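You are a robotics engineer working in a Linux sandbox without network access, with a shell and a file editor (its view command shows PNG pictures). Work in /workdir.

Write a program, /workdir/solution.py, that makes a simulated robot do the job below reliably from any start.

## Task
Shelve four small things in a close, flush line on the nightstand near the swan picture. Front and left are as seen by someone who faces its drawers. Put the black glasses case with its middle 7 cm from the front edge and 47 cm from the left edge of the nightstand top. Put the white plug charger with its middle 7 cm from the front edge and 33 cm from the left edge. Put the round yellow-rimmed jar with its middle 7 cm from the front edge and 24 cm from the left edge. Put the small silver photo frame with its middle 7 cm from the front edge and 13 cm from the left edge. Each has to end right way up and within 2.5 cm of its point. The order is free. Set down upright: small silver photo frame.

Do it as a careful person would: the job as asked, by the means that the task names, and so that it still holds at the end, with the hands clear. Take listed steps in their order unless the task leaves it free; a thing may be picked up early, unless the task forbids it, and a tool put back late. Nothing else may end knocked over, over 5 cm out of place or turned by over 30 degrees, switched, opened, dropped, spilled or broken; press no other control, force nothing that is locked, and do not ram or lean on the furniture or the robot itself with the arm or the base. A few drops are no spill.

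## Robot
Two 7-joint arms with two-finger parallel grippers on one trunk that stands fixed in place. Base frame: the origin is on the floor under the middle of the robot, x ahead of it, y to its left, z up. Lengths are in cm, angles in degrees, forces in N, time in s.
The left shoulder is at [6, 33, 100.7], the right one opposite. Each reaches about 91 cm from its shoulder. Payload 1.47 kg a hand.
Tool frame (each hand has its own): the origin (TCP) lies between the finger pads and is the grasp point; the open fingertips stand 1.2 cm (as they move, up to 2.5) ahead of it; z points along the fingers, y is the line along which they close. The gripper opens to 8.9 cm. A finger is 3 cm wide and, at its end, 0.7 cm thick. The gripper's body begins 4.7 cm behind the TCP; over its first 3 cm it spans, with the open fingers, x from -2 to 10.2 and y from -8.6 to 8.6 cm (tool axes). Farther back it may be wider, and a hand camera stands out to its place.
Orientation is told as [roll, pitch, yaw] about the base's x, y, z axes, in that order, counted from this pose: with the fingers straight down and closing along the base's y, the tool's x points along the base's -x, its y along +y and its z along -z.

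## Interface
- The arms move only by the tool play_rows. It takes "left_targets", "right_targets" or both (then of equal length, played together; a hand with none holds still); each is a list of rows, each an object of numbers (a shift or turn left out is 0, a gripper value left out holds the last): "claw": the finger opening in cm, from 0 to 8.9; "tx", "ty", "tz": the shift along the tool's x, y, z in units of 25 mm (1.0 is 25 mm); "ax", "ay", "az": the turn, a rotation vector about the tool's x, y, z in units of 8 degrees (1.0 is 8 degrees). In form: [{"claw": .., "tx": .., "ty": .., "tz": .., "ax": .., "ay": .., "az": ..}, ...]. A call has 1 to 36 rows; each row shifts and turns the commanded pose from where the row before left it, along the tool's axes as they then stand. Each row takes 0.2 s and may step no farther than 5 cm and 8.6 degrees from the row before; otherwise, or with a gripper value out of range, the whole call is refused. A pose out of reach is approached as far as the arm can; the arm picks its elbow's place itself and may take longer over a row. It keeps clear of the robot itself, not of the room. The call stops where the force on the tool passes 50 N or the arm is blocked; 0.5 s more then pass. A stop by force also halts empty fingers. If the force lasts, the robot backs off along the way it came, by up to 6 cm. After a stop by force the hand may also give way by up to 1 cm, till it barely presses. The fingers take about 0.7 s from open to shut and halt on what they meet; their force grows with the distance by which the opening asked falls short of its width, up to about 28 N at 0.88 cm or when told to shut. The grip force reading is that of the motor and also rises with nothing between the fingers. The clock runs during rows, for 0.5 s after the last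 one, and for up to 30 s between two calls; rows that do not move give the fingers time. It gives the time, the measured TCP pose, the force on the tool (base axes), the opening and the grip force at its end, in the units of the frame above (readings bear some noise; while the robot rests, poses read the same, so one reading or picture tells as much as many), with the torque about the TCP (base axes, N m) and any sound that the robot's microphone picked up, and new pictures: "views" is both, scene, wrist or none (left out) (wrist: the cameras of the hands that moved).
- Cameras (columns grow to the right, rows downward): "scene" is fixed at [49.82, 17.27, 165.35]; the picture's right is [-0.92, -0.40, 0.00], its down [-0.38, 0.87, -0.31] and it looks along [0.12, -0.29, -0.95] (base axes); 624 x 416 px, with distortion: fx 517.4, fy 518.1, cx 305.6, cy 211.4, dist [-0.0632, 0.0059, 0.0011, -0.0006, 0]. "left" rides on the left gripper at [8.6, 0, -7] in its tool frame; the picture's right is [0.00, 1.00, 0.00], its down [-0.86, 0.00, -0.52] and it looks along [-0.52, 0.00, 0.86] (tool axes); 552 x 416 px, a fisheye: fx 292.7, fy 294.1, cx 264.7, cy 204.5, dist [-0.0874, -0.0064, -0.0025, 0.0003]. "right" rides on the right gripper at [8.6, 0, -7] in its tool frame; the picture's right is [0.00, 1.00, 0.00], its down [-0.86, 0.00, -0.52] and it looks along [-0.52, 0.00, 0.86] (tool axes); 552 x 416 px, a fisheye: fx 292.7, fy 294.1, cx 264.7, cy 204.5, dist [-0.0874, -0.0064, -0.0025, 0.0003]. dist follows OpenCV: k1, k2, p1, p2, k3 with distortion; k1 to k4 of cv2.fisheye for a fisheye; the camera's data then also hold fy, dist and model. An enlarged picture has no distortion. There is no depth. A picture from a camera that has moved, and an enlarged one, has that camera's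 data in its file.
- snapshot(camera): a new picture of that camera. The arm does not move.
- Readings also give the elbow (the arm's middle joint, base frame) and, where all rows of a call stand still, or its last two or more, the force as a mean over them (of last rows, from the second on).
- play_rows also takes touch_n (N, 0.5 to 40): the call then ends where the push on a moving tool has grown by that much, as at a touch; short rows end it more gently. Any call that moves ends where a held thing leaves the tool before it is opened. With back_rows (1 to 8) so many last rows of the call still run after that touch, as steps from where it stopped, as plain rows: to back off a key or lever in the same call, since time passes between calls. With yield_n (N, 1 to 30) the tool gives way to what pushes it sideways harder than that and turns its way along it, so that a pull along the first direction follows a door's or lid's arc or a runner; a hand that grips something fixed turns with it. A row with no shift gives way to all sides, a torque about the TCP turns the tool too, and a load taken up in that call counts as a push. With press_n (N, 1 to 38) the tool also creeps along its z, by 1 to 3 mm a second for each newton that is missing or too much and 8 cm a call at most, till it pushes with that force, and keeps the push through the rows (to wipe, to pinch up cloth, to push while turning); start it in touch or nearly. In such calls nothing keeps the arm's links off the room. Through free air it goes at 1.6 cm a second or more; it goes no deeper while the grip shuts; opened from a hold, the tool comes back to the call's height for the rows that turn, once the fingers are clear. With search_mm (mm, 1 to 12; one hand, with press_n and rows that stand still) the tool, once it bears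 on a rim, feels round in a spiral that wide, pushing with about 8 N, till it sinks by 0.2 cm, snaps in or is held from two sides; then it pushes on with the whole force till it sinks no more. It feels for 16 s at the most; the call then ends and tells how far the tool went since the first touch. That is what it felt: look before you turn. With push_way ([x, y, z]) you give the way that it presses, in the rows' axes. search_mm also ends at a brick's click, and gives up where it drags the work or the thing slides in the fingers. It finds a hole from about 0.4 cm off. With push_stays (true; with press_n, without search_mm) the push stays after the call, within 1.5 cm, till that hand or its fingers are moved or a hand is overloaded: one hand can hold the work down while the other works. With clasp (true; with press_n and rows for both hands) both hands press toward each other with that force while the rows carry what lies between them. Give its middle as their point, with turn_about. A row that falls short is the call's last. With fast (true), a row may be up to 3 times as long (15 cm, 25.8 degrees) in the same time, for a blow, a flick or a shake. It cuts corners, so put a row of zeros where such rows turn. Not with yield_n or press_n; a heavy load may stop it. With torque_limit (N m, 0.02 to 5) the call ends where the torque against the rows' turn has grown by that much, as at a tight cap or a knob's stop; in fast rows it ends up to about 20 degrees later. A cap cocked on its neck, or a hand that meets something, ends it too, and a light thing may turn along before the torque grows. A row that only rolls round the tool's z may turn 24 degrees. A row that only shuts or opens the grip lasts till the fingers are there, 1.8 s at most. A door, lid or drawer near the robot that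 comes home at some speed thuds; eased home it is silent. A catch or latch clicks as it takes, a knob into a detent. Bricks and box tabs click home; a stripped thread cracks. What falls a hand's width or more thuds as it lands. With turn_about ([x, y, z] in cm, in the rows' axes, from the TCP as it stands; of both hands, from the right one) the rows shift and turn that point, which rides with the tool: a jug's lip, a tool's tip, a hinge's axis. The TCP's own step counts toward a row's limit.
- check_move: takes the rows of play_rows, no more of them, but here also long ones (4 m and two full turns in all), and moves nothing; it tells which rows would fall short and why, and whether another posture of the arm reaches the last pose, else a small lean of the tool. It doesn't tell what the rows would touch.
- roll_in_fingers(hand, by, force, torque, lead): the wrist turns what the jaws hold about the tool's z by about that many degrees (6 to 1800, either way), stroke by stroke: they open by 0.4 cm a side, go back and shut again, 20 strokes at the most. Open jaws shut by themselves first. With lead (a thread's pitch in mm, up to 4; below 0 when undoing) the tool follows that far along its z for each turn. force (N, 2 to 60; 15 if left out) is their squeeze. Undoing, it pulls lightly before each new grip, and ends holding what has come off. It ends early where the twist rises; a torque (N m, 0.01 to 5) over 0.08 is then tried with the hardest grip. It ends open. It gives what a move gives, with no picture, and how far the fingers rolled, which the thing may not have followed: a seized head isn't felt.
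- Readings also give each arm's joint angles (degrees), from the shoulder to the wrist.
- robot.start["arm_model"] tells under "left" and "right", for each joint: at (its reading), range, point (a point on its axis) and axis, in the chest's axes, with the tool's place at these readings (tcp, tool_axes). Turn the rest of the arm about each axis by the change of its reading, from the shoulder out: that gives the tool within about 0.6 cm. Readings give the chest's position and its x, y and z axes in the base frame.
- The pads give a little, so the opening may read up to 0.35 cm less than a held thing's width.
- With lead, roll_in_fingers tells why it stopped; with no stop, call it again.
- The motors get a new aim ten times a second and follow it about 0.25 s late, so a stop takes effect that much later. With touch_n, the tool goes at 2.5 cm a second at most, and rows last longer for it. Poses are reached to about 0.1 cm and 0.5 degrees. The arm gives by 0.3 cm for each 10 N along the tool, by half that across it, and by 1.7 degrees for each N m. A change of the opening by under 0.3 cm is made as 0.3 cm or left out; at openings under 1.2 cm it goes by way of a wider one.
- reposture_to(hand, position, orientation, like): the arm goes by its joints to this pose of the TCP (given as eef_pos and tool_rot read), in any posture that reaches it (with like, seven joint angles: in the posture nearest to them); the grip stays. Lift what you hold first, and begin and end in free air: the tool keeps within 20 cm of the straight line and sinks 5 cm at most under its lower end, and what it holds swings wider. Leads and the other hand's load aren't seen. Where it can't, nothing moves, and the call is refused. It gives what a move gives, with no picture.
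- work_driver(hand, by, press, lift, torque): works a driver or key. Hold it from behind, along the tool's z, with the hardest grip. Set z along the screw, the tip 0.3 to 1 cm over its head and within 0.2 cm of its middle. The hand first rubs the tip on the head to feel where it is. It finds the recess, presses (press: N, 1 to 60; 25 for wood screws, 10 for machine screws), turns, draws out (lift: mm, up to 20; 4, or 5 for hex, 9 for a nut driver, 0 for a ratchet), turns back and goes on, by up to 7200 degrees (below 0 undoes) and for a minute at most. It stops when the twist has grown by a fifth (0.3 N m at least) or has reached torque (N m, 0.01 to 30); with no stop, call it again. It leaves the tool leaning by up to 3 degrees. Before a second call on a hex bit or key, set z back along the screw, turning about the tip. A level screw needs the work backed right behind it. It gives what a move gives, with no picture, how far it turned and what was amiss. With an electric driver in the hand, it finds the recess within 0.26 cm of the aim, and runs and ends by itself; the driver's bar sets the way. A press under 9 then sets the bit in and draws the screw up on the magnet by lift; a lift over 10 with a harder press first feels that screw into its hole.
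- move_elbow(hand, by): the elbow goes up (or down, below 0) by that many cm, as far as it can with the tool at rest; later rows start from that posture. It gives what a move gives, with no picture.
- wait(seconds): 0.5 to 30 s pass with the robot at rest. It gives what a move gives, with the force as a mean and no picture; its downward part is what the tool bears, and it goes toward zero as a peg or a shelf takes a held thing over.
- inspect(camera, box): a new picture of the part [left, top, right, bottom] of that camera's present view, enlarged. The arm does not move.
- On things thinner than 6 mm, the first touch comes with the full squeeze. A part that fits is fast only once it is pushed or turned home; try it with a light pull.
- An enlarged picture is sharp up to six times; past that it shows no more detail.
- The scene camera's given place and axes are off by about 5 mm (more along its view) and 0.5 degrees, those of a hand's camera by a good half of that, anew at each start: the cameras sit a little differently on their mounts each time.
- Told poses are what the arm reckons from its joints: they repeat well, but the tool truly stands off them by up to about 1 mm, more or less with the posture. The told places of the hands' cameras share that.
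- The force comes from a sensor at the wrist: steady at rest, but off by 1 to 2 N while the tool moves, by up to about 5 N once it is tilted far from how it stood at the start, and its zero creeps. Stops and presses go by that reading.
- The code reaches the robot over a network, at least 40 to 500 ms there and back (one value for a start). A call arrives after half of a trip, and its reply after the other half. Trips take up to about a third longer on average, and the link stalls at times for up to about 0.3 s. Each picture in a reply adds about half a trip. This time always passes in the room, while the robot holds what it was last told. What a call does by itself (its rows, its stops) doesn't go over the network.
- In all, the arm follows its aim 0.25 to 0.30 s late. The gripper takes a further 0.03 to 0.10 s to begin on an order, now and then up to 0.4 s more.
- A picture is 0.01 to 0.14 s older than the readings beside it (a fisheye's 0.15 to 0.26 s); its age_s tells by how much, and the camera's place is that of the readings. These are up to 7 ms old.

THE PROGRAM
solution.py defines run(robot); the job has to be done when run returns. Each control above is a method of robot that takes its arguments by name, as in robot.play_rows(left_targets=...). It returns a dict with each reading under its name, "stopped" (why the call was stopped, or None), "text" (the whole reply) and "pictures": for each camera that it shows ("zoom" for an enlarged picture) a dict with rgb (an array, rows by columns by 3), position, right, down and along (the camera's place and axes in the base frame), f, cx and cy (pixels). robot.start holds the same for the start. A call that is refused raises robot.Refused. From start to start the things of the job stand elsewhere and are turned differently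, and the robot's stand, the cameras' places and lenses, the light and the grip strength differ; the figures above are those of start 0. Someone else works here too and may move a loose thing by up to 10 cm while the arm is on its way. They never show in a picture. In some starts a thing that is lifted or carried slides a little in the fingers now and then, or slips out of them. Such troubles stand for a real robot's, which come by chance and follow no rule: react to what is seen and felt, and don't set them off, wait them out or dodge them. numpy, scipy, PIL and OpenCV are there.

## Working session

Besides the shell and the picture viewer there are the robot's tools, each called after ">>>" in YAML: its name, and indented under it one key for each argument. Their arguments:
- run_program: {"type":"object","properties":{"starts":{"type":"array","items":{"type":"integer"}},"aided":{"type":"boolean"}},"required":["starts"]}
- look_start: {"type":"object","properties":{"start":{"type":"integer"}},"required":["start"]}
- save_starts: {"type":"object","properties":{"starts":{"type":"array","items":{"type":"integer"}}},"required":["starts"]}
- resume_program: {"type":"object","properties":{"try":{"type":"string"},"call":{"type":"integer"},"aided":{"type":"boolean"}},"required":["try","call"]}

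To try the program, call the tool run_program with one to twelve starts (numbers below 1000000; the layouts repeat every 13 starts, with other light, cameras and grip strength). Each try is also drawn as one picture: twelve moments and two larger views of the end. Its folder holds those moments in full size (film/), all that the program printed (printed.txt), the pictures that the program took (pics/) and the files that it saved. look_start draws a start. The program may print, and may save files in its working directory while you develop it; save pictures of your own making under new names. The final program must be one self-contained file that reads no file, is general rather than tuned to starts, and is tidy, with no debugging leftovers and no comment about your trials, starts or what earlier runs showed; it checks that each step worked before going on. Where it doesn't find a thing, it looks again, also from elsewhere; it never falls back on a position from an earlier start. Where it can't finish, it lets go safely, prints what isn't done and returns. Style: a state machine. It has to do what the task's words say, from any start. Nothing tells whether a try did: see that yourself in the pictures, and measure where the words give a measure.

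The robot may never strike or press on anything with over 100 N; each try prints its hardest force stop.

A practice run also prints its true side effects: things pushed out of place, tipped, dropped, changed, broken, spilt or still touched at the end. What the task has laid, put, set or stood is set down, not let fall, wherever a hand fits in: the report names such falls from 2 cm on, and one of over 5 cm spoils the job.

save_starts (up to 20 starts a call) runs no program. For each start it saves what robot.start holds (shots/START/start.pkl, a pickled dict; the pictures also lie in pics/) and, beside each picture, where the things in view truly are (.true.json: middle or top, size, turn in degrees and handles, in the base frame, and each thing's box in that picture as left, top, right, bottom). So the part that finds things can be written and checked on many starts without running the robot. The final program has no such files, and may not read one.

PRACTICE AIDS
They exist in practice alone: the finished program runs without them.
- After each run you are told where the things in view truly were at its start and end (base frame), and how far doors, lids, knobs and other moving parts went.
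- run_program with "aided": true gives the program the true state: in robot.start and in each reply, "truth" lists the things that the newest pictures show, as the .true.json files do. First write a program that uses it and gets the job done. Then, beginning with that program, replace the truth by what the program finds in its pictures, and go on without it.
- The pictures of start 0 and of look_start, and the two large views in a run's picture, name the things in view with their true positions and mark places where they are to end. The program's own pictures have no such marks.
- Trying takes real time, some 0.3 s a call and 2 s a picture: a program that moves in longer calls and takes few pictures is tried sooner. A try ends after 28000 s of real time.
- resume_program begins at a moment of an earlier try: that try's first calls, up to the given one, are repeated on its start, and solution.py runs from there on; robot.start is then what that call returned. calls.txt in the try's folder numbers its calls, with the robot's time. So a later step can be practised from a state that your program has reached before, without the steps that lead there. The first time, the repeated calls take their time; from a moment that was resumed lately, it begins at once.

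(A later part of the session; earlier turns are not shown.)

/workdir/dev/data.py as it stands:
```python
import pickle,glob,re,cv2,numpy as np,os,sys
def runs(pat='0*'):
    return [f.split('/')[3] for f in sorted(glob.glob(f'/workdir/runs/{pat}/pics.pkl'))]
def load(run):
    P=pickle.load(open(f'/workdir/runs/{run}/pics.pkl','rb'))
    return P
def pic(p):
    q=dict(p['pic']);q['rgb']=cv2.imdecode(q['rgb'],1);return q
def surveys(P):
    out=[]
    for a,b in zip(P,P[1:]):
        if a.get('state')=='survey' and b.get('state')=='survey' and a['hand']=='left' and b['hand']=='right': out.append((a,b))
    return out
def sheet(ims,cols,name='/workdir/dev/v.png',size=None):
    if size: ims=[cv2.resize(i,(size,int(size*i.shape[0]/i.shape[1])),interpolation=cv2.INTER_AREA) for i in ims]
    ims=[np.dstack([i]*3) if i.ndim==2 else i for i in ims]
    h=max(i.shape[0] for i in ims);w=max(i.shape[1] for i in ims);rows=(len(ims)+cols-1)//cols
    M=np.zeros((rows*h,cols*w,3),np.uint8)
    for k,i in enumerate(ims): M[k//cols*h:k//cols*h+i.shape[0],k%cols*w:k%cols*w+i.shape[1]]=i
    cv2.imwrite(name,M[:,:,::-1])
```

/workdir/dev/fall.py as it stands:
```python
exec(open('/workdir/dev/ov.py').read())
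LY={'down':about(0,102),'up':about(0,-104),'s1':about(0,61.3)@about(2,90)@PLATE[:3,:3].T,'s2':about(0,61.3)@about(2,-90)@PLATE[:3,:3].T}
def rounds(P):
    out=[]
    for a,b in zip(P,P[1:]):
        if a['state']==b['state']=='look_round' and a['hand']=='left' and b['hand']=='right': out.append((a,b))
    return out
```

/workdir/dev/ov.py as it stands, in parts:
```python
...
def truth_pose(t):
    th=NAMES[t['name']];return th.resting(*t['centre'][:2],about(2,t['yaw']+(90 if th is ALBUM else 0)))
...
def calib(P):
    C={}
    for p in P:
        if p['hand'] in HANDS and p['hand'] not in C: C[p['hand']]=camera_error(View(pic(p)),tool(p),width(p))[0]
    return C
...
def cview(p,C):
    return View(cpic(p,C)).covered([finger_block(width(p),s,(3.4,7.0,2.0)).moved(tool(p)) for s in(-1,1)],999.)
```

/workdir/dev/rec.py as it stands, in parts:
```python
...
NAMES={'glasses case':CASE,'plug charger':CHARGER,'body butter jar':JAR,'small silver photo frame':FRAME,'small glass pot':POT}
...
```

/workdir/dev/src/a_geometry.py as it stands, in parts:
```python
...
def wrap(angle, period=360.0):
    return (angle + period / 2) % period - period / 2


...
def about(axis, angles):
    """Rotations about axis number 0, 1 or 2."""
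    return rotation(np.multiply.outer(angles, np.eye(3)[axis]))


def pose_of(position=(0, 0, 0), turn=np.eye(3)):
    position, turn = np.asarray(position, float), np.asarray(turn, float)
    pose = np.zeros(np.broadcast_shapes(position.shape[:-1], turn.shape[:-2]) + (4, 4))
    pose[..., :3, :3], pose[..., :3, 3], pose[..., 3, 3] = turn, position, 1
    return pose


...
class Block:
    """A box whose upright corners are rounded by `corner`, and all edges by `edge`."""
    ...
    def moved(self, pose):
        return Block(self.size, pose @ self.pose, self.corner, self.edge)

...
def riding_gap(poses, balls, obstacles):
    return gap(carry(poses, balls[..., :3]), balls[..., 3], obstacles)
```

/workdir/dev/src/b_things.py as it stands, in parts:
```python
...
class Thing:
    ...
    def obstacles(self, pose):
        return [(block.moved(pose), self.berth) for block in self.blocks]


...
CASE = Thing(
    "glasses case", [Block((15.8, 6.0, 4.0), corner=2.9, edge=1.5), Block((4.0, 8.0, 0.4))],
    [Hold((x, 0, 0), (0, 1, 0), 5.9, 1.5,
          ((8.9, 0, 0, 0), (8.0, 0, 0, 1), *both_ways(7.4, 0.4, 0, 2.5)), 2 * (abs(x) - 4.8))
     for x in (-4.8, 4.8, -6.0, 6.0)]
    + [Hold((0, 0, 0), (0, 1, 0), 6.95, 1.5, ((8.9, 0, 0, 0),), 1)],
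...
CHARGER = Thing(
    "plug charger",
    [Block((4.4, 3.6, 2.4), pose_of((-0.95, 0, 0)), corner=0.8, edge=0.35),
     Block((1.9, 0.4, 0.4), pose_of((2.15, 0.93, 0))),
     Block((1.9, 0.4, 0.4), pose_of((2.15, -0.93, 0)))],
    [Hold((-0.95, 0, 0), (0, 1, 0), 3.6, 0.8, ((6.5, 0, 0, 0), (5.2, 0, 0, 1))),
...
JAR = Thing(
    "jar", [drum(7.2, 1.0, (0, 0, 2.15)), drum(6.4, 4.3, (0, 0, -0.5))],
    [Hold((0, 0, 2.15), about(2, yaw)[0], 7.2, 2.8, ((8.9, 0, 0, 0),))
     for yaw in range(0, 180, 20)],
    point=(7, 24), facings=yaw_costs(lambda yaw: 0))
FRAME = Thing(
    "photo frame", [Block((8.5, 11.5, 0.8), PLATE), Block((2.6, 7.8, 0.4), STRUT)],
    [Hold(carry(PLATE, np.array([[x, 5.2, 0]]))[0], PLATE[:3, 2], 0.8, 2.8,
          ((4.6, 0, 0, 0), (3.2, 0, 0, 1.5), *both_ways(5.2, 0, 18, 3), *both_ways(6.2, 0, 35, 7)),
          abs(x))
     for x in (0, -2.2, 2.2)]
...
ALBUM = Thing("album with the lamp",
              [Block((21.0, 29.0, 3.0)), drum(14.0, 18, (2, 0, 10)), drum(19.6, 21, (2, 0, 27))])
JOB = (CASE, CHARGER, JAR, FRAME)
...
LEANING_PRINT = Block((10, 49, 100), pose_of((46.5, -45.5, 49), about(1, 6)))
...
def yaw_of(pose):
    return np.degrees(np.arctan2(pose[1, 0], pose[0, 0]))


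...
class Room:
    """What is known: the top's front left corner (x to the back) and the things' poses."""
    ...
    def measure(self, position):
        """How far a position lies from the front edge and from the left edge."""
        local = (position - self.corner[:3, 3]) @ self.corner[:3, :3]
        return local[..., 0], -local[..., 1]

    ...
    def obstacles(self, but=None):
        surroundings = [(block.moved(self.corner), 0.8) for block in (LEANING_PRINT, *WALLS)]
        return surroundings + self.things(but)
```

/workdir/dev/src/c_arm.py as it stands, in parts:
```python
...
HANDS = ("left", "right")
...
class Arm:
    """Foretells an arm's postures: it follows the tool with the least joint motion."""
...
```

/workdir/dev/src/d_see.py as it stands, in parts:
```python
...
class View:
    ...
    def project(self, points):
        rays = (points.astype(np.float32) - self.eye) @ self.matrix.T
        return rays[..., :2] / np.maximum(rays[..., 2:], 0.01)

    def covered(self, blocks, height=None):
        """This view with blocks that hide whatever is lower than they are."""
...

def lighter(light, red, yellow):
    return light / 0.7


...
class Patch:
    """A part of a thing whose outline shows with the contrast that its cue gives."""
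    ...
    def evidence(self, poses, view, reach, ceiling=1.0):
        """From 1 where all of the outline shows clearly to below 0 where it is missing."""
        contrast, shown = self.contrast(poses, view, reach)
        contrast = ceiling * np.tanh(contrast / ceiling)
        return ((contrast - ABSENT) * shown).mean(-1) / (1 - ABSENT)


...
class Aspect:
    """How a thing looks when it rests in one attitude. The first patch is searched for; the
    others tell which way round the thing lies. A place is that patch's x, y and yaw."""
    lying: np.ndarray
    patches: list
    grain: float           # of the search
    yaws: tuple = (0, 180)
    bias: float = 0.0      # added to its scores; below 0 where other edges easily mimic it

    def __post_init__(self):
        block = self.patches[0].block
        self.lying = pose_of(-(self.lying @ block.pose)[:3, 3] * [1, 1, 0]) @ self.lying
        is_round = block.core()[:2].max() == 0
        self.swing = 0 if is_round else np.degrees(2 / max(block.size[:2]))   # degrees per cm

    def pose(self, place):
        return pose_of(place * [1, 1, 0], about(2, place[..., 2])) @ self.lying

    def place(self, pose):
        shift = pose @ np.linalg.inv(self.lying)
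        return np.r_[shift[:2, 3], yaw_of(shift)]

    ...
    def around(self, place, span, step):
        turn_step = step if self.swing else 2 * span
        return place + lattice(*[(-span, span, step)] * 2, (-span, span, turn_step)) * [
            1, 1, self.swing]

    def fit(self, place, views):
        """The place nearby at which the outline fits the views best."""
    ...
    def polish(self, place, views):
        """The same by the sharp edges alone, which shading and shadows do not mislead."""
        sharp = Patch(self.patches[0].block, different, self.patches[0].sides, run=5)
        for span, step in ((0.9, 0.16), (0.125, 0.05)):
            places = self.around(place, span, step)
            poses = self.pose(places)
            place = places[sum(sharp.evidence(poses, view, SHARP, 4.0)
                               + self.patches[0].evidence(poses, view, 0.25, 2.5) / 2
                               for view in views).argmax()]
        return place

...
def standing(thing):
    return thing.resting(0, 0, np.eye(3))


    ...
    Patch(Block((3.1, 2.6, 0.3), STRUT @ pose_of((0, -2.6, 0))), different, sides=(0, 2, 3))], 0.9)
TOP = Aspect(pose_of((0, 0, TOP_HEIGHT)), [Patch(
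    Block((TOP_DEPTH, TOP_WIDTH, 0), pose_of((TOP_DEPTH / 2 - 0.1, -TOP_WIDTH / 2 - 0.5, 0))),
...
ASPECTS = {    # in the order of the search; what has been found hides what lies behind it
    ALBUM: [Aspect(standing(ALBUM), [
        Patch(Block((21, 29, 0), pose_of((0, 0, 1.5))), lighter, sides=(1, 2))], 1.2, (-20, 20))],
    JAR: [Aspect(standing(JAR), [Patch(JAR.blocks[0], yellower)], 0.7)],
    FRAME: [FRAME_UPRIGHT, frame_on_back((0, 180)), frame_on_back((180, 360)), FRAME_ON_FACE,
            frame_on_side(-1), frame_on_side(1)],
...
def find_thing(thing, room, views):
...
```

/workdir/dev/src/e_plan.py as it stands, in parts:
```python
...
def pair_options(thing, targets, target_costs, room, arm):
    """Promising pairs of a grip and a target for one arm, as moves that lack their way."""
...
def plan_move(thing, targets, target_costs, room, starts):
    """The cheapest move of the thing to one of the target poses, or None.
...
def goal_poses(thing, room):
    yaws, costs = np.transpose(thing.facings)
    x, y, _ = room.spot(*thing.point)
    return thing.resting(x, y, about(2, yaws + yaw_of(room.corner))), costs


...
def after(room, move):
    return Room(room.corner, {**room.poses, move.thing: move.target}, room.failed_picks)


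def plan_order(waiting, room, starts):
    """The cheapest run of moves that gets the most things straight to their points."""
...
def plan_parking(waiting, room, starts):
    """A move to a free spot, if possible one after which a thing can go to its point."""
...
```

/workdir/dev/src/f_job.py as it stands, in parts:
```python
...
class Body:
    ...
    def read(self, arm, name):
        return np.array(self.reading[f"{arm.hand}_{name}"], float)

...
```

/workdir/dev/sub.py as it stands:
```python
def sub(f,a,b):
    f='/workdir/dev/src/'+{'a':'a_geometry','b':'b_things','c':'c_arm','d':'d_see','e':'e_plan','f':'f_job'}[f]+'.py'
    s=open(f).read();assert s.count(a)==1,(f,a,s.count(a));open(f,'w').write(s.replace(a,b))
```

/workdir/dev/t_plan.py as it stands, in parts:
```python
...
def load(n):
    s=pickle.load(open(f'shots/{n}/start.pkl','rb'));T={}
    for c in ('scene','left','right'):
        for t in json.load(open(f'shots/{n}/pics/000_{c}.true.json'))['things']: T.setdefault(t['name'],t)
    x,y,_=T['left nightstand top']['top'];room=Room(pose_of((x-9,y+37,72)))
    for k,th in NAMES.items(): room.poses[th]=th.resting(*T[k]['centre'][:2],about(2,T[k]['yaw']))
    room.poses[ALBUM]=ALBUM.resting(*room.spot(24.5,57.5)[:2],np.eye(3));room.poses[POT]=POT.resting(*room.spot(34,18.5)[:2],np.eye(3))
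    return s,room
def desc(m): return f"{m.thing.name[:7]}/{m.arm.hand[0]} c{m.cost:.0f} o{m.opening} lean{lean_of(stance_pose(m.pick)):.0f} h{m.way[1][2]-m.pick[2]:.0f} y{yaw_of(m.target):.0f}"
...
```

View /workdir/runs/018_start137/film.png

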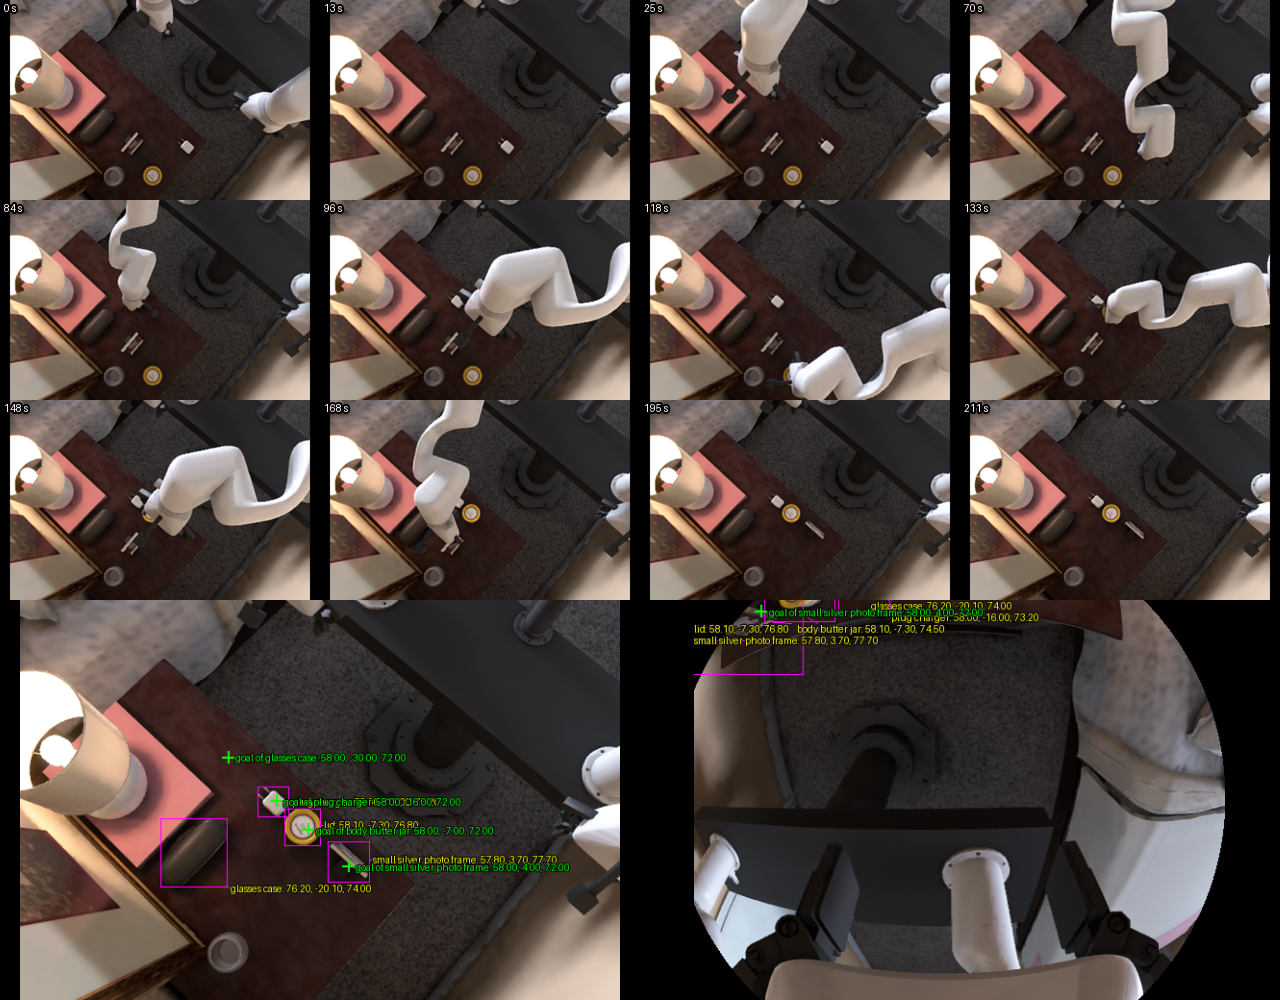

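```bash
cd /workdir; grep "SEE\| s  \|TOP" runs/019_start137/log.txt | cut -c1-260; cat > dev/t_mc1.py <<'EOF'
exec(open('dev/t_plan.py').read().split("if __name__")[0])
import multiprocessing as mp
def one(a):
    n,k=a;s,room=load(n);rng=np.random.default_rng(k);arms=[Arm(h,s) for h in HANDS];starts={a:(a.park_joints,a.park) for a in arms}
    for th in (CHARGER,JAR,FRAME):
        P,c=goal_poses(th,room);room.poses[th]=P[c.argmin()]
    for th in room.poses:
        p=room.poses[th];room.poses[th]=pose_of(p[:3,3]+np.r_[rng.normal(0,0.2,2),0],about(2,rng.normal(0,1.0 if th is CASE else 0.3))@p[:3,:3])
    T,c=goal_poses(CASE,room);opts=[m for a in arms for m in pair_options(CASE,T,c,room,a)]
    m=plan_move(CASE,T,c,room,starts);pk=None if m else plan_parking([CASE],room,starts)
    return f"{n} {k} gap {room.poses[CASE][1,3]-room.poses[ALBUM][1,3]-17.5:.2f} opts {len(opts)} min {min([o.cost for o in opts],default=99):.0f} -> {m and desc(m)} {pk and desc(pk)}"
for o in mp.Pool(2).imap(one,[(int(n),k) for n in sys.argv[2:] for k in range(int(sys.argv[1]))]): print(o,flush=True)
EOF
OMP_NUM_THREADS=1 timeout 550 python3 dev/t_mc1.py 14 7 11
```

```text
      TOP ([51.48, 16.72], np.float64(0.0), np.float32(0.52))
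      TOP ([50.67, 16.89], np.float64(0.37), np.float32(0.45))
      SEE lamp [24.4, 56.5] y0 s0.59 | jar [24.0, 8.0] y90 s0.78 | frame [20.6, 22.5] y-177 s1.03 l0.89 | charger [7.0, 6.0] y-90 s1.12 l1.17 | pot [34.3, 18.6] y90 s0.63 | case [25.3, 37.3] y0 s0.65
  28.4 s  right hand takes the plug charger to its point
      SEE lamp [24.4, 57.3] y0 s0.68 | jar [24.0, 8.0] y90 s0.78 | frame [20.5, 22.5] y-177 s1.04 l0.85 | charger [7.1, 32.8] y-90 s1.13 l1.27 | pot [34.4, 18.6] y90 s0.59 | case [25.1, 37.3] y-179 s0.69
  99.6 s  left hand takes the jar to its point
      SEE lamp [24.4, 57.3] y0 s0.68 | jar [7.1, 24.2] y90 s0.74 | frame [20.5, 22.5] y-177 s1.05 l0.87 | charger [7.1, 32.8] y-90 s1.22 l1.18 | pot [34.3, 18.6] y90 s0.61 | case [25.0, 37.2] y177 s0.67
 155.7 s  right hand takes the photo frame to its point
      SEE lamp [24.4, 56.5] y0 s0.60 | jar [7.1, 24.3] y90 s0.70 | frame [6.9, 13.0] y-89 s0.93 l0.87 | charger [7.1, 32.9] y-90 s1.10 l0.97 | pot [34.4, 18.6] y90 s0.56 | case [25.0, 36.8] y1 s0.70
 208.9 s  right hand takes the glasses case to its point
      SEE lamp [24.4, 56.4] y0 s0.57 | jar [7.1, 24.3] y90 s0.69 | frame [6.9, 13.0] y-88 s0.93 l0.87 | charger [7.1, 32.8] y-91 s1.00 l0.79 | pot [34.4, 18.6] y90 s0.57 | case [6.6, 47.3] y85 s0.66
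 264.0 s  done: the glasses case is 0.5 cm from its point
 264.0 s  done: the plug charger is 0.2 cm from its point
 264.0 s  done: the jar is 0.3 cm from its point
 264.0 s  done: the photo frame is 0.1 cm from its point
7 0 gap 2.92 opts 15 min 8 -> glasses/r c10 o7.4 lean10 h4 y-90 None
7 1 gap 3.10 opts 15 min 6 -> glasses/r c8 o7.4 lean0 h4 y90 None
7 2 gap 2.95 opts 15 min 6 -> glasses/r c8 o7.4 lean0 h4 y90 None
7 3 gap 2.52 opts 15 min 8 -> glasses/r c10 o7.4 lean10 h4 y-90 None
7 4 gap 2.76 opts 15 min 8 -> glasses/r c9 o7.4 lean0 h4 y90 None
7 5 gap 2.32 opts 15 min 10 -> glasses/r c11 o7.4 lean0 h4 y90 None
7 6 gap 3.18 opts 16 min 6 -> glasses/r c7 o7.4 lean0 h4 y90 None
7 7 gap 3.15 opts 15 min 6 -> glasses/r c7 o7.4 lean0 h4 y90 None
7 8 gap 2.33 opts 16 min 8 -> glasses/r c9 o7.4 lean0 h4 y90 None
7 9 gap 2.44 opts 15 min 8 -> glasses/r c9 o7.4 lean0 h4 y90 None
7 10 gap 2.77 opts 15 min 7 -> glasses/r c8 o7.4 lean0 h4 y90 None
7 11 gap 3.20 opts 15 min 6 -> glasses/r c7 o7.4 lean0 h4 y90 None
7 12 gap 3.08 opts 15 min 7 -> glasses/r c9 o7.4 lean10 h4 y-90 None
7 13 gap 2.14 opts 15 min 11 -> glasses/r c13 o7.4 lean10 h4 y-90 None
11 0 gap 2.52 opts 18 min 10 -> glasses/r c12 o7.4 lean20 h4 y-90 None
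11 1 gap 2.70 opts 17 min 8 -> glasses/r c10 o7.4 lean10 h4 y-90 None
11 2 gap 2.55 opts 18 min 8 -> glasses/r c10 o7.4 lean10 h4 y-90 None
11 3 gap 2.12 opts 16 min 11 -> glasses/r c14 o7.4 lean10 h4 y-90 None
11 4 gap 2.36 opts 17 min 10 -> glasses/r c12 o7.4 lean10 h4 y-90 None
11 5 gap 1.92 opts 17 min 12 -> glasses/r c14 o7.4 lean10 h4 y-90 None
11 6 gap 2.78 opts 19 min 7 -> glasses/r c9 o7.4 lean10 h4 y-90 None
11 7 gap 2.75 opts 18 min 7 -> glasses/r c9 o7.4 lean10 h4 y-90 None
11 8 gap 1.93 opts 18 min 10 -> glasses/r c12 o7.4 lean10 h4 y-90 None
11 9 gap 2.04 opts 17 min 10 -> glasses/r c12 o7.4 lean10 h4 y-90 None
11 10 gap 2.37 opts 18 min 9 -> glasses/r c10 o7.4 lean10 h4 y-90 None
11 11 gap 2.80 opts 17 min 7 -> glasses/r c9 o7.4 lean10 h4 y-90 None
11 12 gap 2.68 opts 17 min 9 -> glasses/r c11 o7.4 lean10 h4 y-90 None
11 13 gap 1.74 opts 4 min 20 -> glasses/r c25 o7.4 lean40 h4 y90 None
```

```bash
cd /workdir/dev; cat ov.py; python3 - <<'EOF'
exec(open('/workdir/dev/fall.py').read())
ims=[]
for r in ('019_start137','012_start111'):
    P=load(r);C=calib(P);a,b=rounds(P)[0]
    for p in (a,b):
        v=cview(p,C);im=cv2.imdecode(p['pic']['rgb'],1)[...,::-1].copy()
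        c=np.array([75.5,-40.5+14.5,73.5]);u=v.project(c[None]+[-3,2,0])[0].astype(int)
        k=5;x0,y0=max(u[0]-60,0),max(u[1]-60,0);crop=cv2.resize(im[y0:y0+120,x0:x0+120],None,fx=k,fy=k,interpolation=cv2.INTER_CUBIC)
        crop=(255*(crop/255)**0.6).astype(np.uint8)
        for z,col in((75,(0,255,0)),(72,(255,255,0))):
            for x in (65,70,75,80):
                q=(v.project(np.array([[x,-26.,z]]))[0]-[x0,y0]+0.5)*k;cv2.circle(crop,tuple(int(t) for t in q),2,col,-1)
        o=np.zeros((600,600,3),np.uint8);o[:crop.shape[0],:crop.shape[1]]=crop;ims.append(o)
cv2.imwrite('v.png',np.vstack([np.hstack(ims[:2]),np.hstack(ims[2:])]))
EOF
```

```text
# overlay of candidate patch geometry at the true poses
import sys;sys.path.insert(0,'/workdir/dev')
from data import *
exec(''.join(open(f).read() for f in sorted(glob.glob('/workdir/dev/src/[a-d]*.py'))))
NAMES={'glasses case':CASE,'plug charger':CHARGER,'body butter jar':JAR,'small silver photo frame':FRAME,'small glass pot':POT,'pink album':ALBUM}
def truth_pose(t):
    th=NAMES[t['name']];return th.resting(*t['centre'][:2],about(2,t['yaw']+(90 if th is ALBUM else 0)))
def draw(im,view,pose,block,sc,col=(0,255,0)):
    pts=view.project(carry(pose,block.skin()))
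    if len(pts)==8:
        for i in range(8):
            for j in range(i):
                d=np.abs((block.skin()[i]-block.skin()[j])@block.pose[:3,:3])>1e-6
                if d.sum()<=1: cv2.line(im,*[tuple(np.rint(((pts[k]+.5)*sc-.5)*16).astype(int)) for k in(i,j)],col,1,cv2.LINE_AA,4)
    else: cv2.polylines(im,[np.rint(((cv2.convexHull(pts)+.5)*sc-.5)*16).astype(np.int32)],True,col,1,cv2.LINE_AA,4)
def crop(q,c3,half,blocks,size=330):
    v=View(q);c=v.project(np.array(c3)[None])[0];d=np.linalg.norm(c3-v.eye);sc=size/2/(half*v.f/d)
    im=cv2.resize((255*(q['rgb']/255)**0.6).astype(np.uint8),None,fx=sc,fy=sc,interpolation=cv2.INTER_CUBIC)
    for pose,b,*col in blocks: draw(im,v,pose,b,sc,*col)
    return cv2.getRectSubPix(im,(size,size),tuple((c*sc).tolist()))
def tool(p):
    h=p['hand'];r=p['reading'];return pose_of(r[h+'_eef_pos'],Rotation.from_euler('xyz',r[h+'_tool_rot'],degrees=True).as_matrix()@FINGERS_DOWN)
def width(p): return p['reading'][p['hand']+'_grip_width']

def calib(P):
    C={}
    for p in P:
        if p['hand'] in HANDS and p['hand'] not in C: C[p['hand']]=camera_error(View(pic(p)),tool(p),width(p))[0]
    return C
def cpic(p,C):
    q=pic(p);q['position']=q['position']+tool(p)[:3,:3]@C[p['hand']];return q
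def cview(p,C):
    return View(cpic(p,C)).covered([finger_block(width(p),s,(3.4,7.0,2.0)).moved(tool(p)) for s in(-1,1)],999.)
```

View /workdir/dev/v.png

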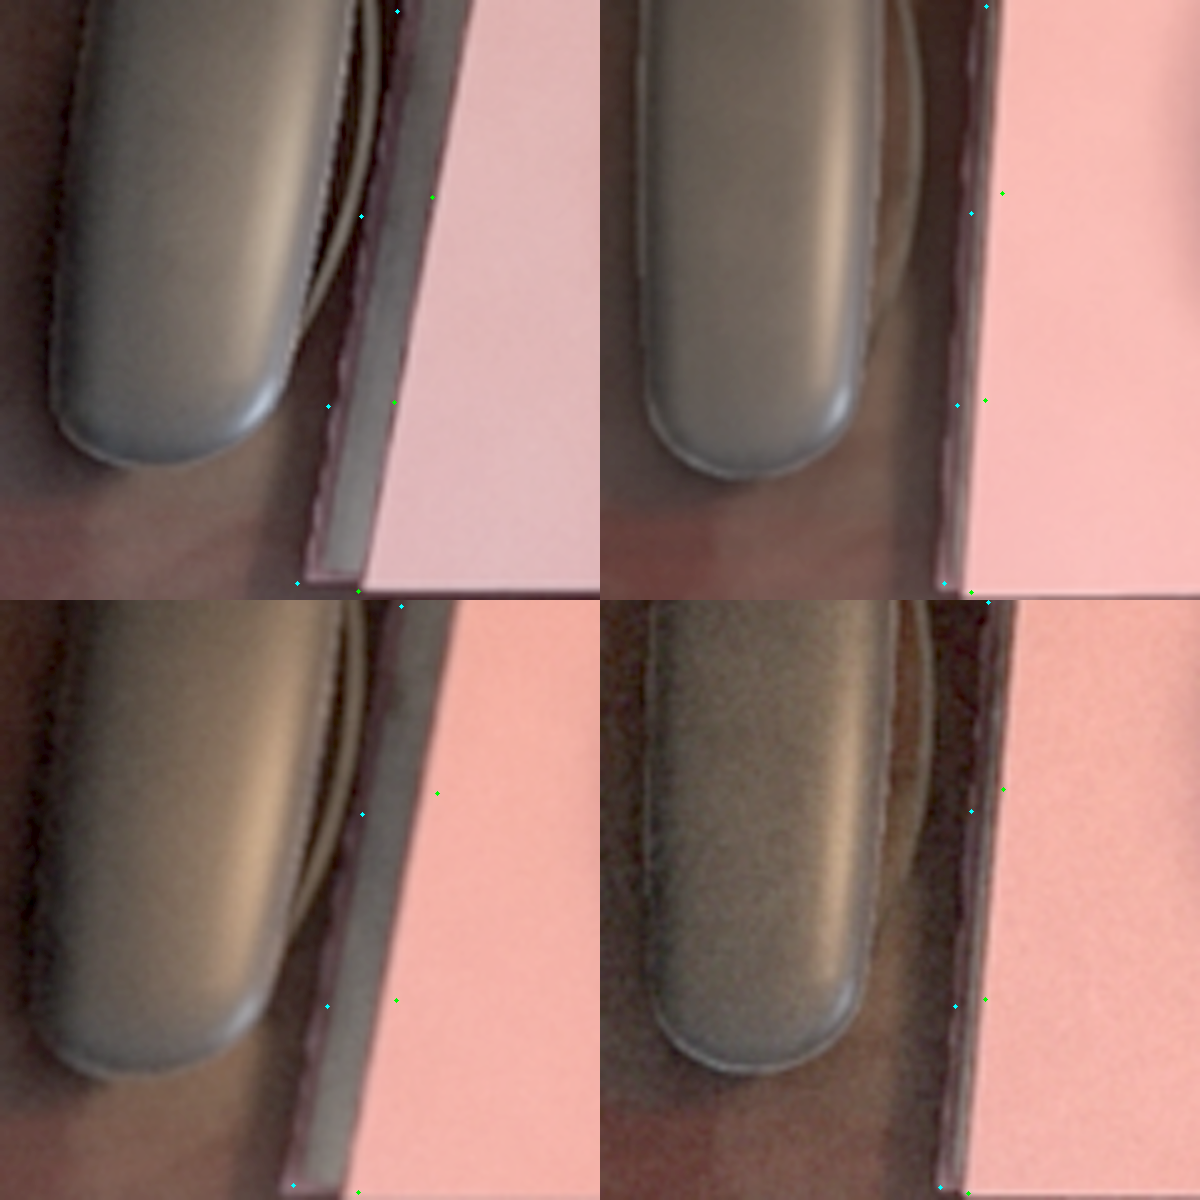

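```bash
cd /workdir/dev; cat data.py; cat > t_pol.py <<'EOF'
exec(open('/workdir/dev/fall.py').read())
import multiprocessing as mp
np.set_printoptions(precision=2,suppress=True,linewidth=170)
def per_view(A,place,views):
    R=[A.polish(place,[v]) for v in views]
    w=np.array([max(A.patches[0].evidence(A.pose(p)[None],v,0.3)[0],0.01) for p,v in zip(R,views)])**2
    return w@np.array(R)/w.sum(),R
def one(r):
    P=load(r);C=calib(P);out=[];rs=[x for x in rounds(P) if x[0]['rounds']==0]
    for a,b in [rs[0],rs[len(rs)//2],rs[-1]]:
        room=Room(b['corner']);views=[cview(a,C),cview(b,C)];T=dict(b['all'])
        if 'left nightstand top' not in T: continue
        x,y,_=T['left nightstand top']['top']
        T['pink album']=dict(name='pink album',centre=[x+15.5,y-20.5,73.5],yaw=-90,tilt=0)
        views=[v.covered([LEANING_PRINT.moved(room.corner)],78.) for v in views]
        fresh={t['name'] for p in (a,b) for t in p['truth'] or []}|{'pink album'}
        for k in ('pink album','body butter jar','small silver photo frame','plug charger','glasses case'):
            if k not in T or T[k]['tilt']>3 or k not in fresh: continue
            A=ASPECTS[NAMES[k]][0];tp=truth_pose(T[k]);p0=A.place(tp)
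            f=A.fit(p0+[0.3,-0.3,0],views);pv,R=per_view(A,f,views)
            V=[f,A.polish(f,views),pv,*R]
            out.append((r,k,[np.r_[A.pose(v)[:2,3]-tp[:2,3],wrap(v[2]-p0[2])] for v in V]))
            views=[v.covered([bl.moved(tp) for bl in NAMES[k].blocks]) for v in views]
    return out
if __name__=='__main__':
    O=[o for L in mp.Pool(2).map(one,[r for pat in sys.argv[1:] for r in runs(pat)]) for o in L]
    pickle.dump(O,open('/tmp/pol.pkl','wb'))
    for k in NAMES:
        E=np.array([o[2] for o in O if o[1]==k])
        if not len(E): continue
        print(k,len(E))
        for i,n in enumerate(('fit','polish','perview','left','right')): print('   ',n.ljust(8),'mean',E[:,i].mean(0),'sd',E[:,i].std(0),'max',np.abs(E[:,i]).max(0))
EOF
OMP_NUM_THREADS=1 timeout 570 python3 t_pol.py '010*' '011*' '013*' '014*' '016*' '017*' '019*'
```

```text
import pickle,glob,re,cv2,numpy as np,os,sys
def runs(pat='0*'):
    return [f.split('/')[3] for f in sorted(glob.glob(f'/workdir/runs/{pat}/pics.pkl'))]
def load(run):
    P=pickle.load(open(f'/workdir/runs/{run}/pics.pkl','rb'))
    return P
def pic(p):
    q=dict(p['pic']);q['rgb']=cv2.imdecode(q['rgb'],1);return q
def surveys(P):
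    out=[]
    for a,b in zip(P,P[1:]):
        if a.get('state')=='survey' and b.get('state')=='survey' and a['hand']=='left' and b['hand']=='right': out.append((a,b))
    return out
def sheet(ims,cols,name='/workdir/dev/v.png',size=None):
    if size: ims=[cv2.resize(i,(size,int(size*i.shape[0]/i.shape[1])),interpolation=cv2.INTER_AREA) for i in ims]
    ims=[np.dstack([i]*3) if i.ndim==2 else i for i in ims]
    h=max(i.shape[0] for i in ims);w=max(i.shape[1] for i in ims);rows=(len(ims)+cols-1)//cols
    M=np.zeros((rows*h,cols*w,3),np.uint8)
    for k,i in enumerate(ims): M[k//cols*h:k//cols*h+i.shape[0],k%cols*w:k%cols*w+i.shape[1]]=i
    cv2.imwrite(name,M[:,:,::-1])multiprocessing.pool.RemoteTraceback: 
"""
Traceback (most recent call last):
  File "/workdir/dev/t_pol.py", line 10, in one
    for a,b in [rs[0],rs[len(rs)//2],rs[-1]]:
                ~~^^^
IndexError: list index out of range
"""

The above exception was the direct cause of the following exception:

Traceback (most recent call last):
  File "/workdir/dev/t_pol.py", line 26, in <module>
    O=[o for L in mp.Pool(2).map(one,[r for pat in sys.argv[1:] for r in runs(pat)]) for o in L]
                  ~~~~~~~~~~~~~~^^^^^^^^^^^^^^^^^^^^^^^^^^^^^^^^^^^^^^^^^^^^^^^^^^^^
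IndexError: list index out of range
```

```bash
cd /workdir/dev; sed -i "s/rs=\[x for x in rounds(P) if x\[0\]\['rounds'\]==0\]/rs=[x for x in rounds(P) if x[0]['rounds']==0] or surveys(P)/" t_pol.py; OMP_NUM_THREADS=1 timeout 570 python3 t_pol.py '010*' '011*' '013*' '014*' '016*' '017*' '019*'
```

```text
glasses case 95
    fit      mean [-0.2   0.1   0.33] sd [0.16 0.14 1.41] max [0.83 0.6  7.34]
    polish   mean [-0.12  0.15  0.02] sd [0.12 0.14 0.52] max [0.43 0.59 1.54]
    perview  mean [-0.15  0.14  0.08] sd [0.13 0.13 0.5 ] max [0.72 0.51 1.85]
    left     mean [-0.16  0.13  0.12] sd [0.2  0.2  0.75] max [0.7 0.7 4.9]
    right    mean [-0.13  0.15  0.06] sd [0.17 0.13 0.47] max [1.14 0.43 1.27]
plug charger 96
    fit      mean [-0.13  0.01 -0.36] sd [0.11 0.11 1.78] max [0.35 0.3  4.56]
    polish   mean [-0.1   0.03 -0.14] sd [0.1  0.11 0.86] max [0.32 0.25 2.28]
    perview  mean [-0.09  0.03 -0.02] sd [0.1  0.11 0.67] max [0.34 0.27 2.35]
    left     mean [-0.1   0.03 -0.12] sd [0.15 0.14 0.81] max [0.49 0.35 2.28]
    right    mean [-0.09  0.03  0.07] sd [0.13 0.12 0.88] max [0.45 0.29 3.58]
body butter jar 96
    fit      mean [-0.08  0.07  0.  ] sd [0.11 0.1  0.  ] max [0.31 0.31 0.  ]
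    polish   mean [-0.11  0.04  0.  ] sd [0.12 0.1  0.  ] max [0.41 0.26 0.  ]
    perview  mean [-0.11  0.03 -0.  ] sd [0.11 0.11 0.  ] max [0.33 0.28 0.  ]
    left     mean [-0.12 -0.04  0.  ] sd [0.16 0.16 0.  ] max [0.49 0.49 0.  ]
    right    mean [-0.12  0.09  0.  ] sd [0.13 0.14 0.  ] max [0.44 0.44 0.  ]
small silver photo frame 83
    fit      mean [-0.1  -0.01  0.04] sd [0.13 0.09 0.59] max [0.39 0.23 0.93]
    polish   mean [-0.1   0.   -0.09] sd [0.11 0.09 0.56] max [0.41 0.23 2.88]
    perview  mean [-0.09  0.02 -0.02] sd [0.11 0.09 0.41] max [0.31 0.22 1.15]
    left     mean [-0.09 -0.   -0.02] sd [0.15 0.12 0.51] max [0.41 0.31 1.6 ]
    right    mean [-0.09  0.04 -0.01] sd [0.13 0.12 0.53] max [0.41 0.38 1.6 ]
pink album 96
    fit      mean [-0.19  0.27 -0.09] sd [0.12 0.15 0.44] max [0.45 0.9  1.19]
    polish   mean [-0.2   0.2  -0.07] sd [0.12 0.2  0.26] max [0.45 1.11 0.65]
    perview  mean [-0.22  0.25 -0.08] sd [0.11 0.26 0.16] max [0.43 1.23 0.46]
    left     mean [-0.26  0.16 -0.12] sd [0.21 0.28 0.27] max [0.79 1.6  0.9 ]
    right    mean [-0.2   0.28 -0.06] sd [0.14 0.31 0.21] max [0.5  1.06 0.59]
```

```bash
cd /workdir/dev; cat > t_pol2.py <<'EOF'
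exec(open('/workdir/dev/fall.py').read())
import multiprocessing as mp
np.set_printoptions(precision=2,suppress=True,linewidth=170)
def pinker(light,red,yellow): return (light+red)/0.7
def polish(A,place,views,cue,reach,w):
    sharp=Patch(A.patches[0].block,cue,A.patches[0].sides,run=5)
    for span,step in ((0.9,0.16),(0.125,0.05)):
        places=A.around(place,span,step);poses=A.pose(places)
        place=places[sum(sharp.evidence(poses,v,reach,4.0)+w*A.patches[0].evidence(poses,v,0.25,2.5) for v in views).argmax()]
    return place
VAR={'different':(different,0.15,0.5),'lighter':(lighter,0.15,0.5),'pinker':(pinker,0.15,0.5),'pinker.25':(pinker,0.25,0),'lighter0':(lighter,0.15,0)}
def one(r):
    P=load(r);C=calib(P);out=[];rs=[x for x in rounds(P) if x[0]['rounds']==0] or surveys(P)
    for a,b in rs[:5]:
        room=Room(b['corner']);views=[cview(a,C),cview(b,C)];T=dict(b['all'])
        if 'left nightstand top' not in T: continue
        x,y,_=T['left nightstand top']['top']
        tp=truth_pose(dict(name='pink album',centre=[x+15.5,y-20.5,73.5],yaw=-90,tilt=0))
        views=[v.covered([LEANING_PRINT.moved(room.corner)],78.) for v in views]
        A=ASPECTS[ALBUM][0];p0=A.place(tp);f=A.fit(p0+[0.3,0.5,0],views)
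        out.append((r,[polish(A,f,views,*v)-p0 for v in VAR.values()]))
    return out
O=[o for L in mp.Pool(2).map(one,[r for pat in sys.argv[1:] for r in runs(pat)]) for o in L]
E=np.array([o[1] for o in O]);print(len(E))
for i,n in enumerate(VAR): print('   ',n.ljust(10),'mean',E[:,i].mean(0),'sd',E[:,i].std(0),'max',np.abs(E[:,i]).max(0),'top y',np.sort(E[:,i,1])[-6:])
EOF
OMP_NUM_THREADS=1 timeout 570 python3 t_pol2.py '010*' '011*' '013*' '014*' '016*' '017*' '019*'
```

```text
160
    different  mean [-0.2   0.19 -0.07] sd [0.12 0.19 0.25] max [0.45 1.09 0.59] top y [0.73 0.81 0.82 0.92 1.07 1.09]
    lighter    mean [-0.2   0.15 -0.11] sd [0.12 0.17 0.25] max [0.45 1.09 0.59] top y [0.45 0.46 0.73 0.81 1.07 1.09]
    pinker     mean [-0.21  0.16 -0.09] sd [0.12 0.12 0.25] max [0.45 0.51 0.59] top y [0.35 0.4  0.41 0.44 0.45 0.51]
    pinker.25  mean [-0.22  0.18 -0.05] sd [0.12 0.12 0.27] max [0.45 0.4  0.59] top y [0.35 0.35 0.35 0.39 0.4  0.4 ]
    lighter0   mean [-0.2   0.17 -0.1 ] sd [0.13 0.21 0.25] max [0.45 1.12 0.59] top y [0.81 0.92 1.07 1.07 1.09 1.12]
```

```bash
cd /workdir/dev; cat > /tmp/e4.py <<'EOF'
exec(open('sub.py').read())
sub('d','''def lighter(light, red, yellow):
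    return light / 0.7
''','''def pinker(light, red, yellow):
    return (light + red) / 0.7
''')
sub('d','''    bias: float = 0.0      # added''','''    sharp_cue: callable = different
    bias: float = 0.0      # added''')
sub('d','''sharp = Patch(self.patches[0].block, different, self''','''sharp = Patch(self.patches[0].block, self.sharp_cue, self''')
sub('d','''    ALBUM: [Aspect(standing(ALBUM), [
        Patch(Block((21, 29, 0), pose_of((0, 0, 1.5))), lighter, sides=(1, 2))], 1.2, (-20, 20))],
''','''    ALBUM: [Aspect(standing(ALBUM), [COVER_PATCH], 1.2, (-20, 20), sharp_cue=pinker)],
''')
sub('d','''TOP = Aspect(''','''COVER_PATCH = Patch(Block((21, 29, 0), pose_of((0, 0, 1.5))), pinker, sides=(1, 2))
TOP = Aspect(''')
EOF
python3 /tmp/e4.py; cat > t_alb.py <<'EOF'
exec(open('/workdir/dev/fall.py').read())
import multiprocessing as mp
np.set_printoptions(precision=2,suppress=True,linewidth=170)
def one(r):
    P=load(r);C=calib(P);out=[];rs=rounds(P) or surveys(P)
    for a,b in rs[:4]:
        room=Room(b['corner']);views=[cview(a,C),cview(b,C)];T=dict(b['all'])
        if 'left nightstand top' not in T or a.get('rounds',0)==0 and len(out)==0 and 0: continue
        x,y,_=T['left nightstand top']['top']
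        views=[v.covered([LEANING_PRINT.moved(room.corner)],78.) for v in views]
        s=find_thing(ALBUM,room,views);out.append([*(s.pose[:2,3]-[x+15.5,y-20.5]),yaw_of(s.pose),s.score,a.get('rounds',0)])
    return out
E=np.array([o for L in mp.Pool(2).map(one,[r for pat in sys.argv[1:] for r in runs(pat)]) for o in L])
for k in (0,1,2):
    F=E[E[:,4]==k]
    if len(F): print(k,len(F),'mean',F.mean(0),'sd',F.std(0),'min',F.min(0),'max',F.max(0))
EOF
OMP_NUM_THREADS=1 timeout 570 python3 t_alb.py '010*' '011*' '013*' '014*' '015*' '016*' '017*' '019*'
cd /workdir; cat > dev/t_mc2.py <<'EOF'
exec(open('dev/t_plan.py').read().split("if __name__")[0])
import multiprocessing as mp
def scenario(k):
    rng=np.random.default_rng(k);n=k%13;s,room=load(n);arms=[Arm(h,s) for h in HANDS];starts={a:(a.park_joints,a.park) for a in arms}
    order=pickle.load(open('/tmp/orders.pkl','rb'))[n];i=rng.integers(4);left=list(JOB)
    for name,target in order[:i]:
        th=[t for t in JOB if t.name==name][0];room.poses[th]=target;left.remove(th)
    th=[t for t in JOB if t.name==order[i][0]][0];p=room.poses[th]
    for _ in range(200):
        a=rng.uniform(0,2*np.pi);d=rng.uniform(5,10)*np.array([np.cos(a),np.sin(a),0]);turn=rng.uniform(-35,35) if th is FRAME else rng.uniform(-6,6)
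        q=pose_of(p[:3,3]+d,about(2,turn)@p[:3,:3]);u,v=room.measure(q[:3,3])
        way=np.array([pose_of(p[:3,3]+d*f,q[:3,:3]) for f in (0.4,0.7,1)])
        g=riding_gap(way,th.balls,[(b,0) for b,_ in room.obstacles(but=th)]).min()
        if g>0.3 and u>2.5 and v>2.5: break
    room.poses[th]=q
    return n,th,room,left,starts,f"{k} L{n} {th.name} at {u:.1f},{v:.1f} y{yaw_of(q):.0f} gap {g:.1f}"
def finish(room,left,starts):
    out=[];t0=time.time();hi=0
    for k in range(5):
        for m in plan_order(left,room,starts): out.append(desc(m));room=after(room,m);left.remove(m.thing)
        if not left: break
        m=plan_parking(left,room,starts)
        if not m: break
        out.append('PARK '+desc(m));room=after(room,m)
        if m.thing not in left: left.append(m.thing)
    return ' | '.join(out)+(' STUCK '+str([t.name for t in left]) if left else '')+f' {time.time()-t0:.0f}s'
def one(k):
    n,th,room,left,starts,text=scenario(k);return text+' :: '+finish(room,left,starts)
def order(n):
    s,room=load(n);arms=[Arm(h,s) for h in HANDS];starts={a:(a.park_joints,a.park) for a in arms}
    return [(m.thing.name,m.target) for m in plan_order(list(JOB),room,starts)]
if __name__=='__main__':
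    import os
    if not os.path.exists('/tmp/orders.pkl'):
        O=mp.Pool(2).map(order,range(13));print([len(o) for o in O]);pickle.dump(O,open('/tmp/orders.pkl','wb'))
    ks=range(int(sys.argv[1]),int(sys.argv[2])) if sys.argv[1]!='k' else map(int,sys.argv[2:])
    for o in mp.Pool(2).imap(one,ks): print(o,flush=True)
EOF
(OMP_NUM_THREADS=1 nohup python3 dev/t_mc2.py 0 390 > /tmp/mc2.txt 2>&1 &)
```

```text
0 140 mean [-0.23  0.17 -0.11  0.71  0.  ] sd [0.12 0.12 0.25 0.04 0.  ] min [-0.47 -0.14 -0.62  0.56  0.  ] max [0.09 0.56 0.37 0.8  0.  ]
1 9 mean [-0.66  0.09 -0.09  0.33  1.  ] sd [0.3  0.15 0.13 0.01 0.  ] min [-0.99 -0.19 -0.22  0.31  1.  ] max [-0.18  0.3   0.17  0.36  1.  ]
2 3 mean [-0.2   0.21 -0.04  0.35  2.  ] sd [0.16 0.04 0.31 0.   0.  ] min [-0.39  0.15 -0.37  0.35  2.  ] max [0.   0.25 0.37 0.36 2.  ]
```

```bash
sleep 560; wc -l /tmp/mc2.txt; head -1 /tmp/mc2.txt; grep STUCK /tmp/mc2.txt | sed 's/::.*STUCK/STUCK/'
```

```text
103 /tmp/mc2.txt
[4, 4, 4, 4, 4, 4, 4, 4, 4, 4, 4, 4, 4]
3 L3 photo frame at 26.8,19.0 y99 gap 1.0 STUCK ['photo frame'] 186s
75 L10 jar at 32.8,11.0 y-96 gap 0.4 STUCK ['jar'] 6s
```

```bash
pgrep -f t_mc2 | wc -l; wc -l /tmp/mc2.txt; grep STUCK /tmp/mc2.txt | sed 's/::.*STUCK/STUCK/'; echo; grep -c PARK /tmp/mc2.txt; grep -o " h[0-9]* " /tmp/mc2.txt | sort | uniq -c; grep -o "[0-9]*s$" /tmp/mc2.txt | sort -n | tail -8 | tr '\n' ' '
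```

```text
3
133 /tmp/mc2.txt
3 L3 photo frame at 26.8,19.0 y99 gap 1.0 STUCK ['photo frame'] 186s
75 L10 jar at 32.8,11.0 y-96 gap 0.4 STUCK ['jar'] 6s

1
      2  h10 
    258  h2 
     55  h4 
      2  h7 
20s 20s 22s 22s 27s 43s 147s 186s 
```

```bash
sleep 570; wc -l /tmp/mc2.txt; grep "STUCK\|PARK\| h7 \| h10 \| h14 " /tmp/mc2.txt | cut -c1-260
```

```text
253 /tmp/mc2.txt
3 L3 photo frame at 26.8,19.0 y99 gap 1.0 ::  STUCK ['photo frame'] 186s
32 L6 photo frame at 12.2,30.8 y-89 gap 0.4 :: PARK jar/l c8 o8.9 lean20 h4 y-90 | photo f/r c2 o4.6 lean16 h4 y-90 | jar/r c1 o8.9 lean20 h2 y-90 147s
75 L10 jar at 32.8,11.0 y-96 gap 0.4 :: photo f/r c5 o4.6 lean32 h2 y-30 STUCK ['jar'] 6s
79 L1 plug charger at 27.7,14.8 y-90 gap 1.2 :: jar/l c3 o8.9 lean30 h4 y-75 | glasses/r c13 o7.4 lean10 h4 y-90 | plug ch/l c26 o8.6 lean50 h7 y-90 | photo f/r c5 o4.6 lean23 h2 y-30 19s
86 L8 photo frame at 27.3,21.8 y-22 gap 1.5 :: photo f/l c10 o4.6 lean32 h10 y-90 4s
95 L4 plug charger at 17.2,5.6 y-91 gap 2.1 :: jar/l c1 o8.9 lean10 h2 y-90 | plug ch/l c7 o6.5 lean10 h7 y-90 | photo f/r c2 o4.6 lean16 h2 y-90 14s
130 L0 photo frame at 24.8,18.6 y130 gap 1.3 :: photo f/l c11 o4.6 lean32 h10 y-120 | jar/l c2 o8.9 lean20 h2 y-45 11s
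132 L2 photo frame at 30.7,24.9 y-7 gap 0.9 :: PARK jar/r c3 o8.9 lean10 h2 y-135 | photo f/l c24 o6.2 lean61 h2 y-90 | jar/r c1 o8.9 lean10 h2 y-150 172s
173 L4 photo frame at 14.7,27.7 y-167 gap 0.4 :: PARK jar/r c8 o8.9 lean20 h4 y-90 | photo f/r c3 o4.6 lean12 h4 y-90 | jar/r c1 o8.9 lean10 h2 y-90 108s
224 L3 photo frame at 25.9,19.9 y66 gap 0.6 ::  STUCK ['photo frame'] 187s
249 L2 jar at 33.6,9.0 y-96 gap 2.4 :: photo f/r c13 o5.2 lean41 h2 y-15 STUCK ['jar'] 6s
```

```bash
sleep 570; wc -l /tmp/mc2.txt
```

```text
390 /tmp/mc2.txt
```

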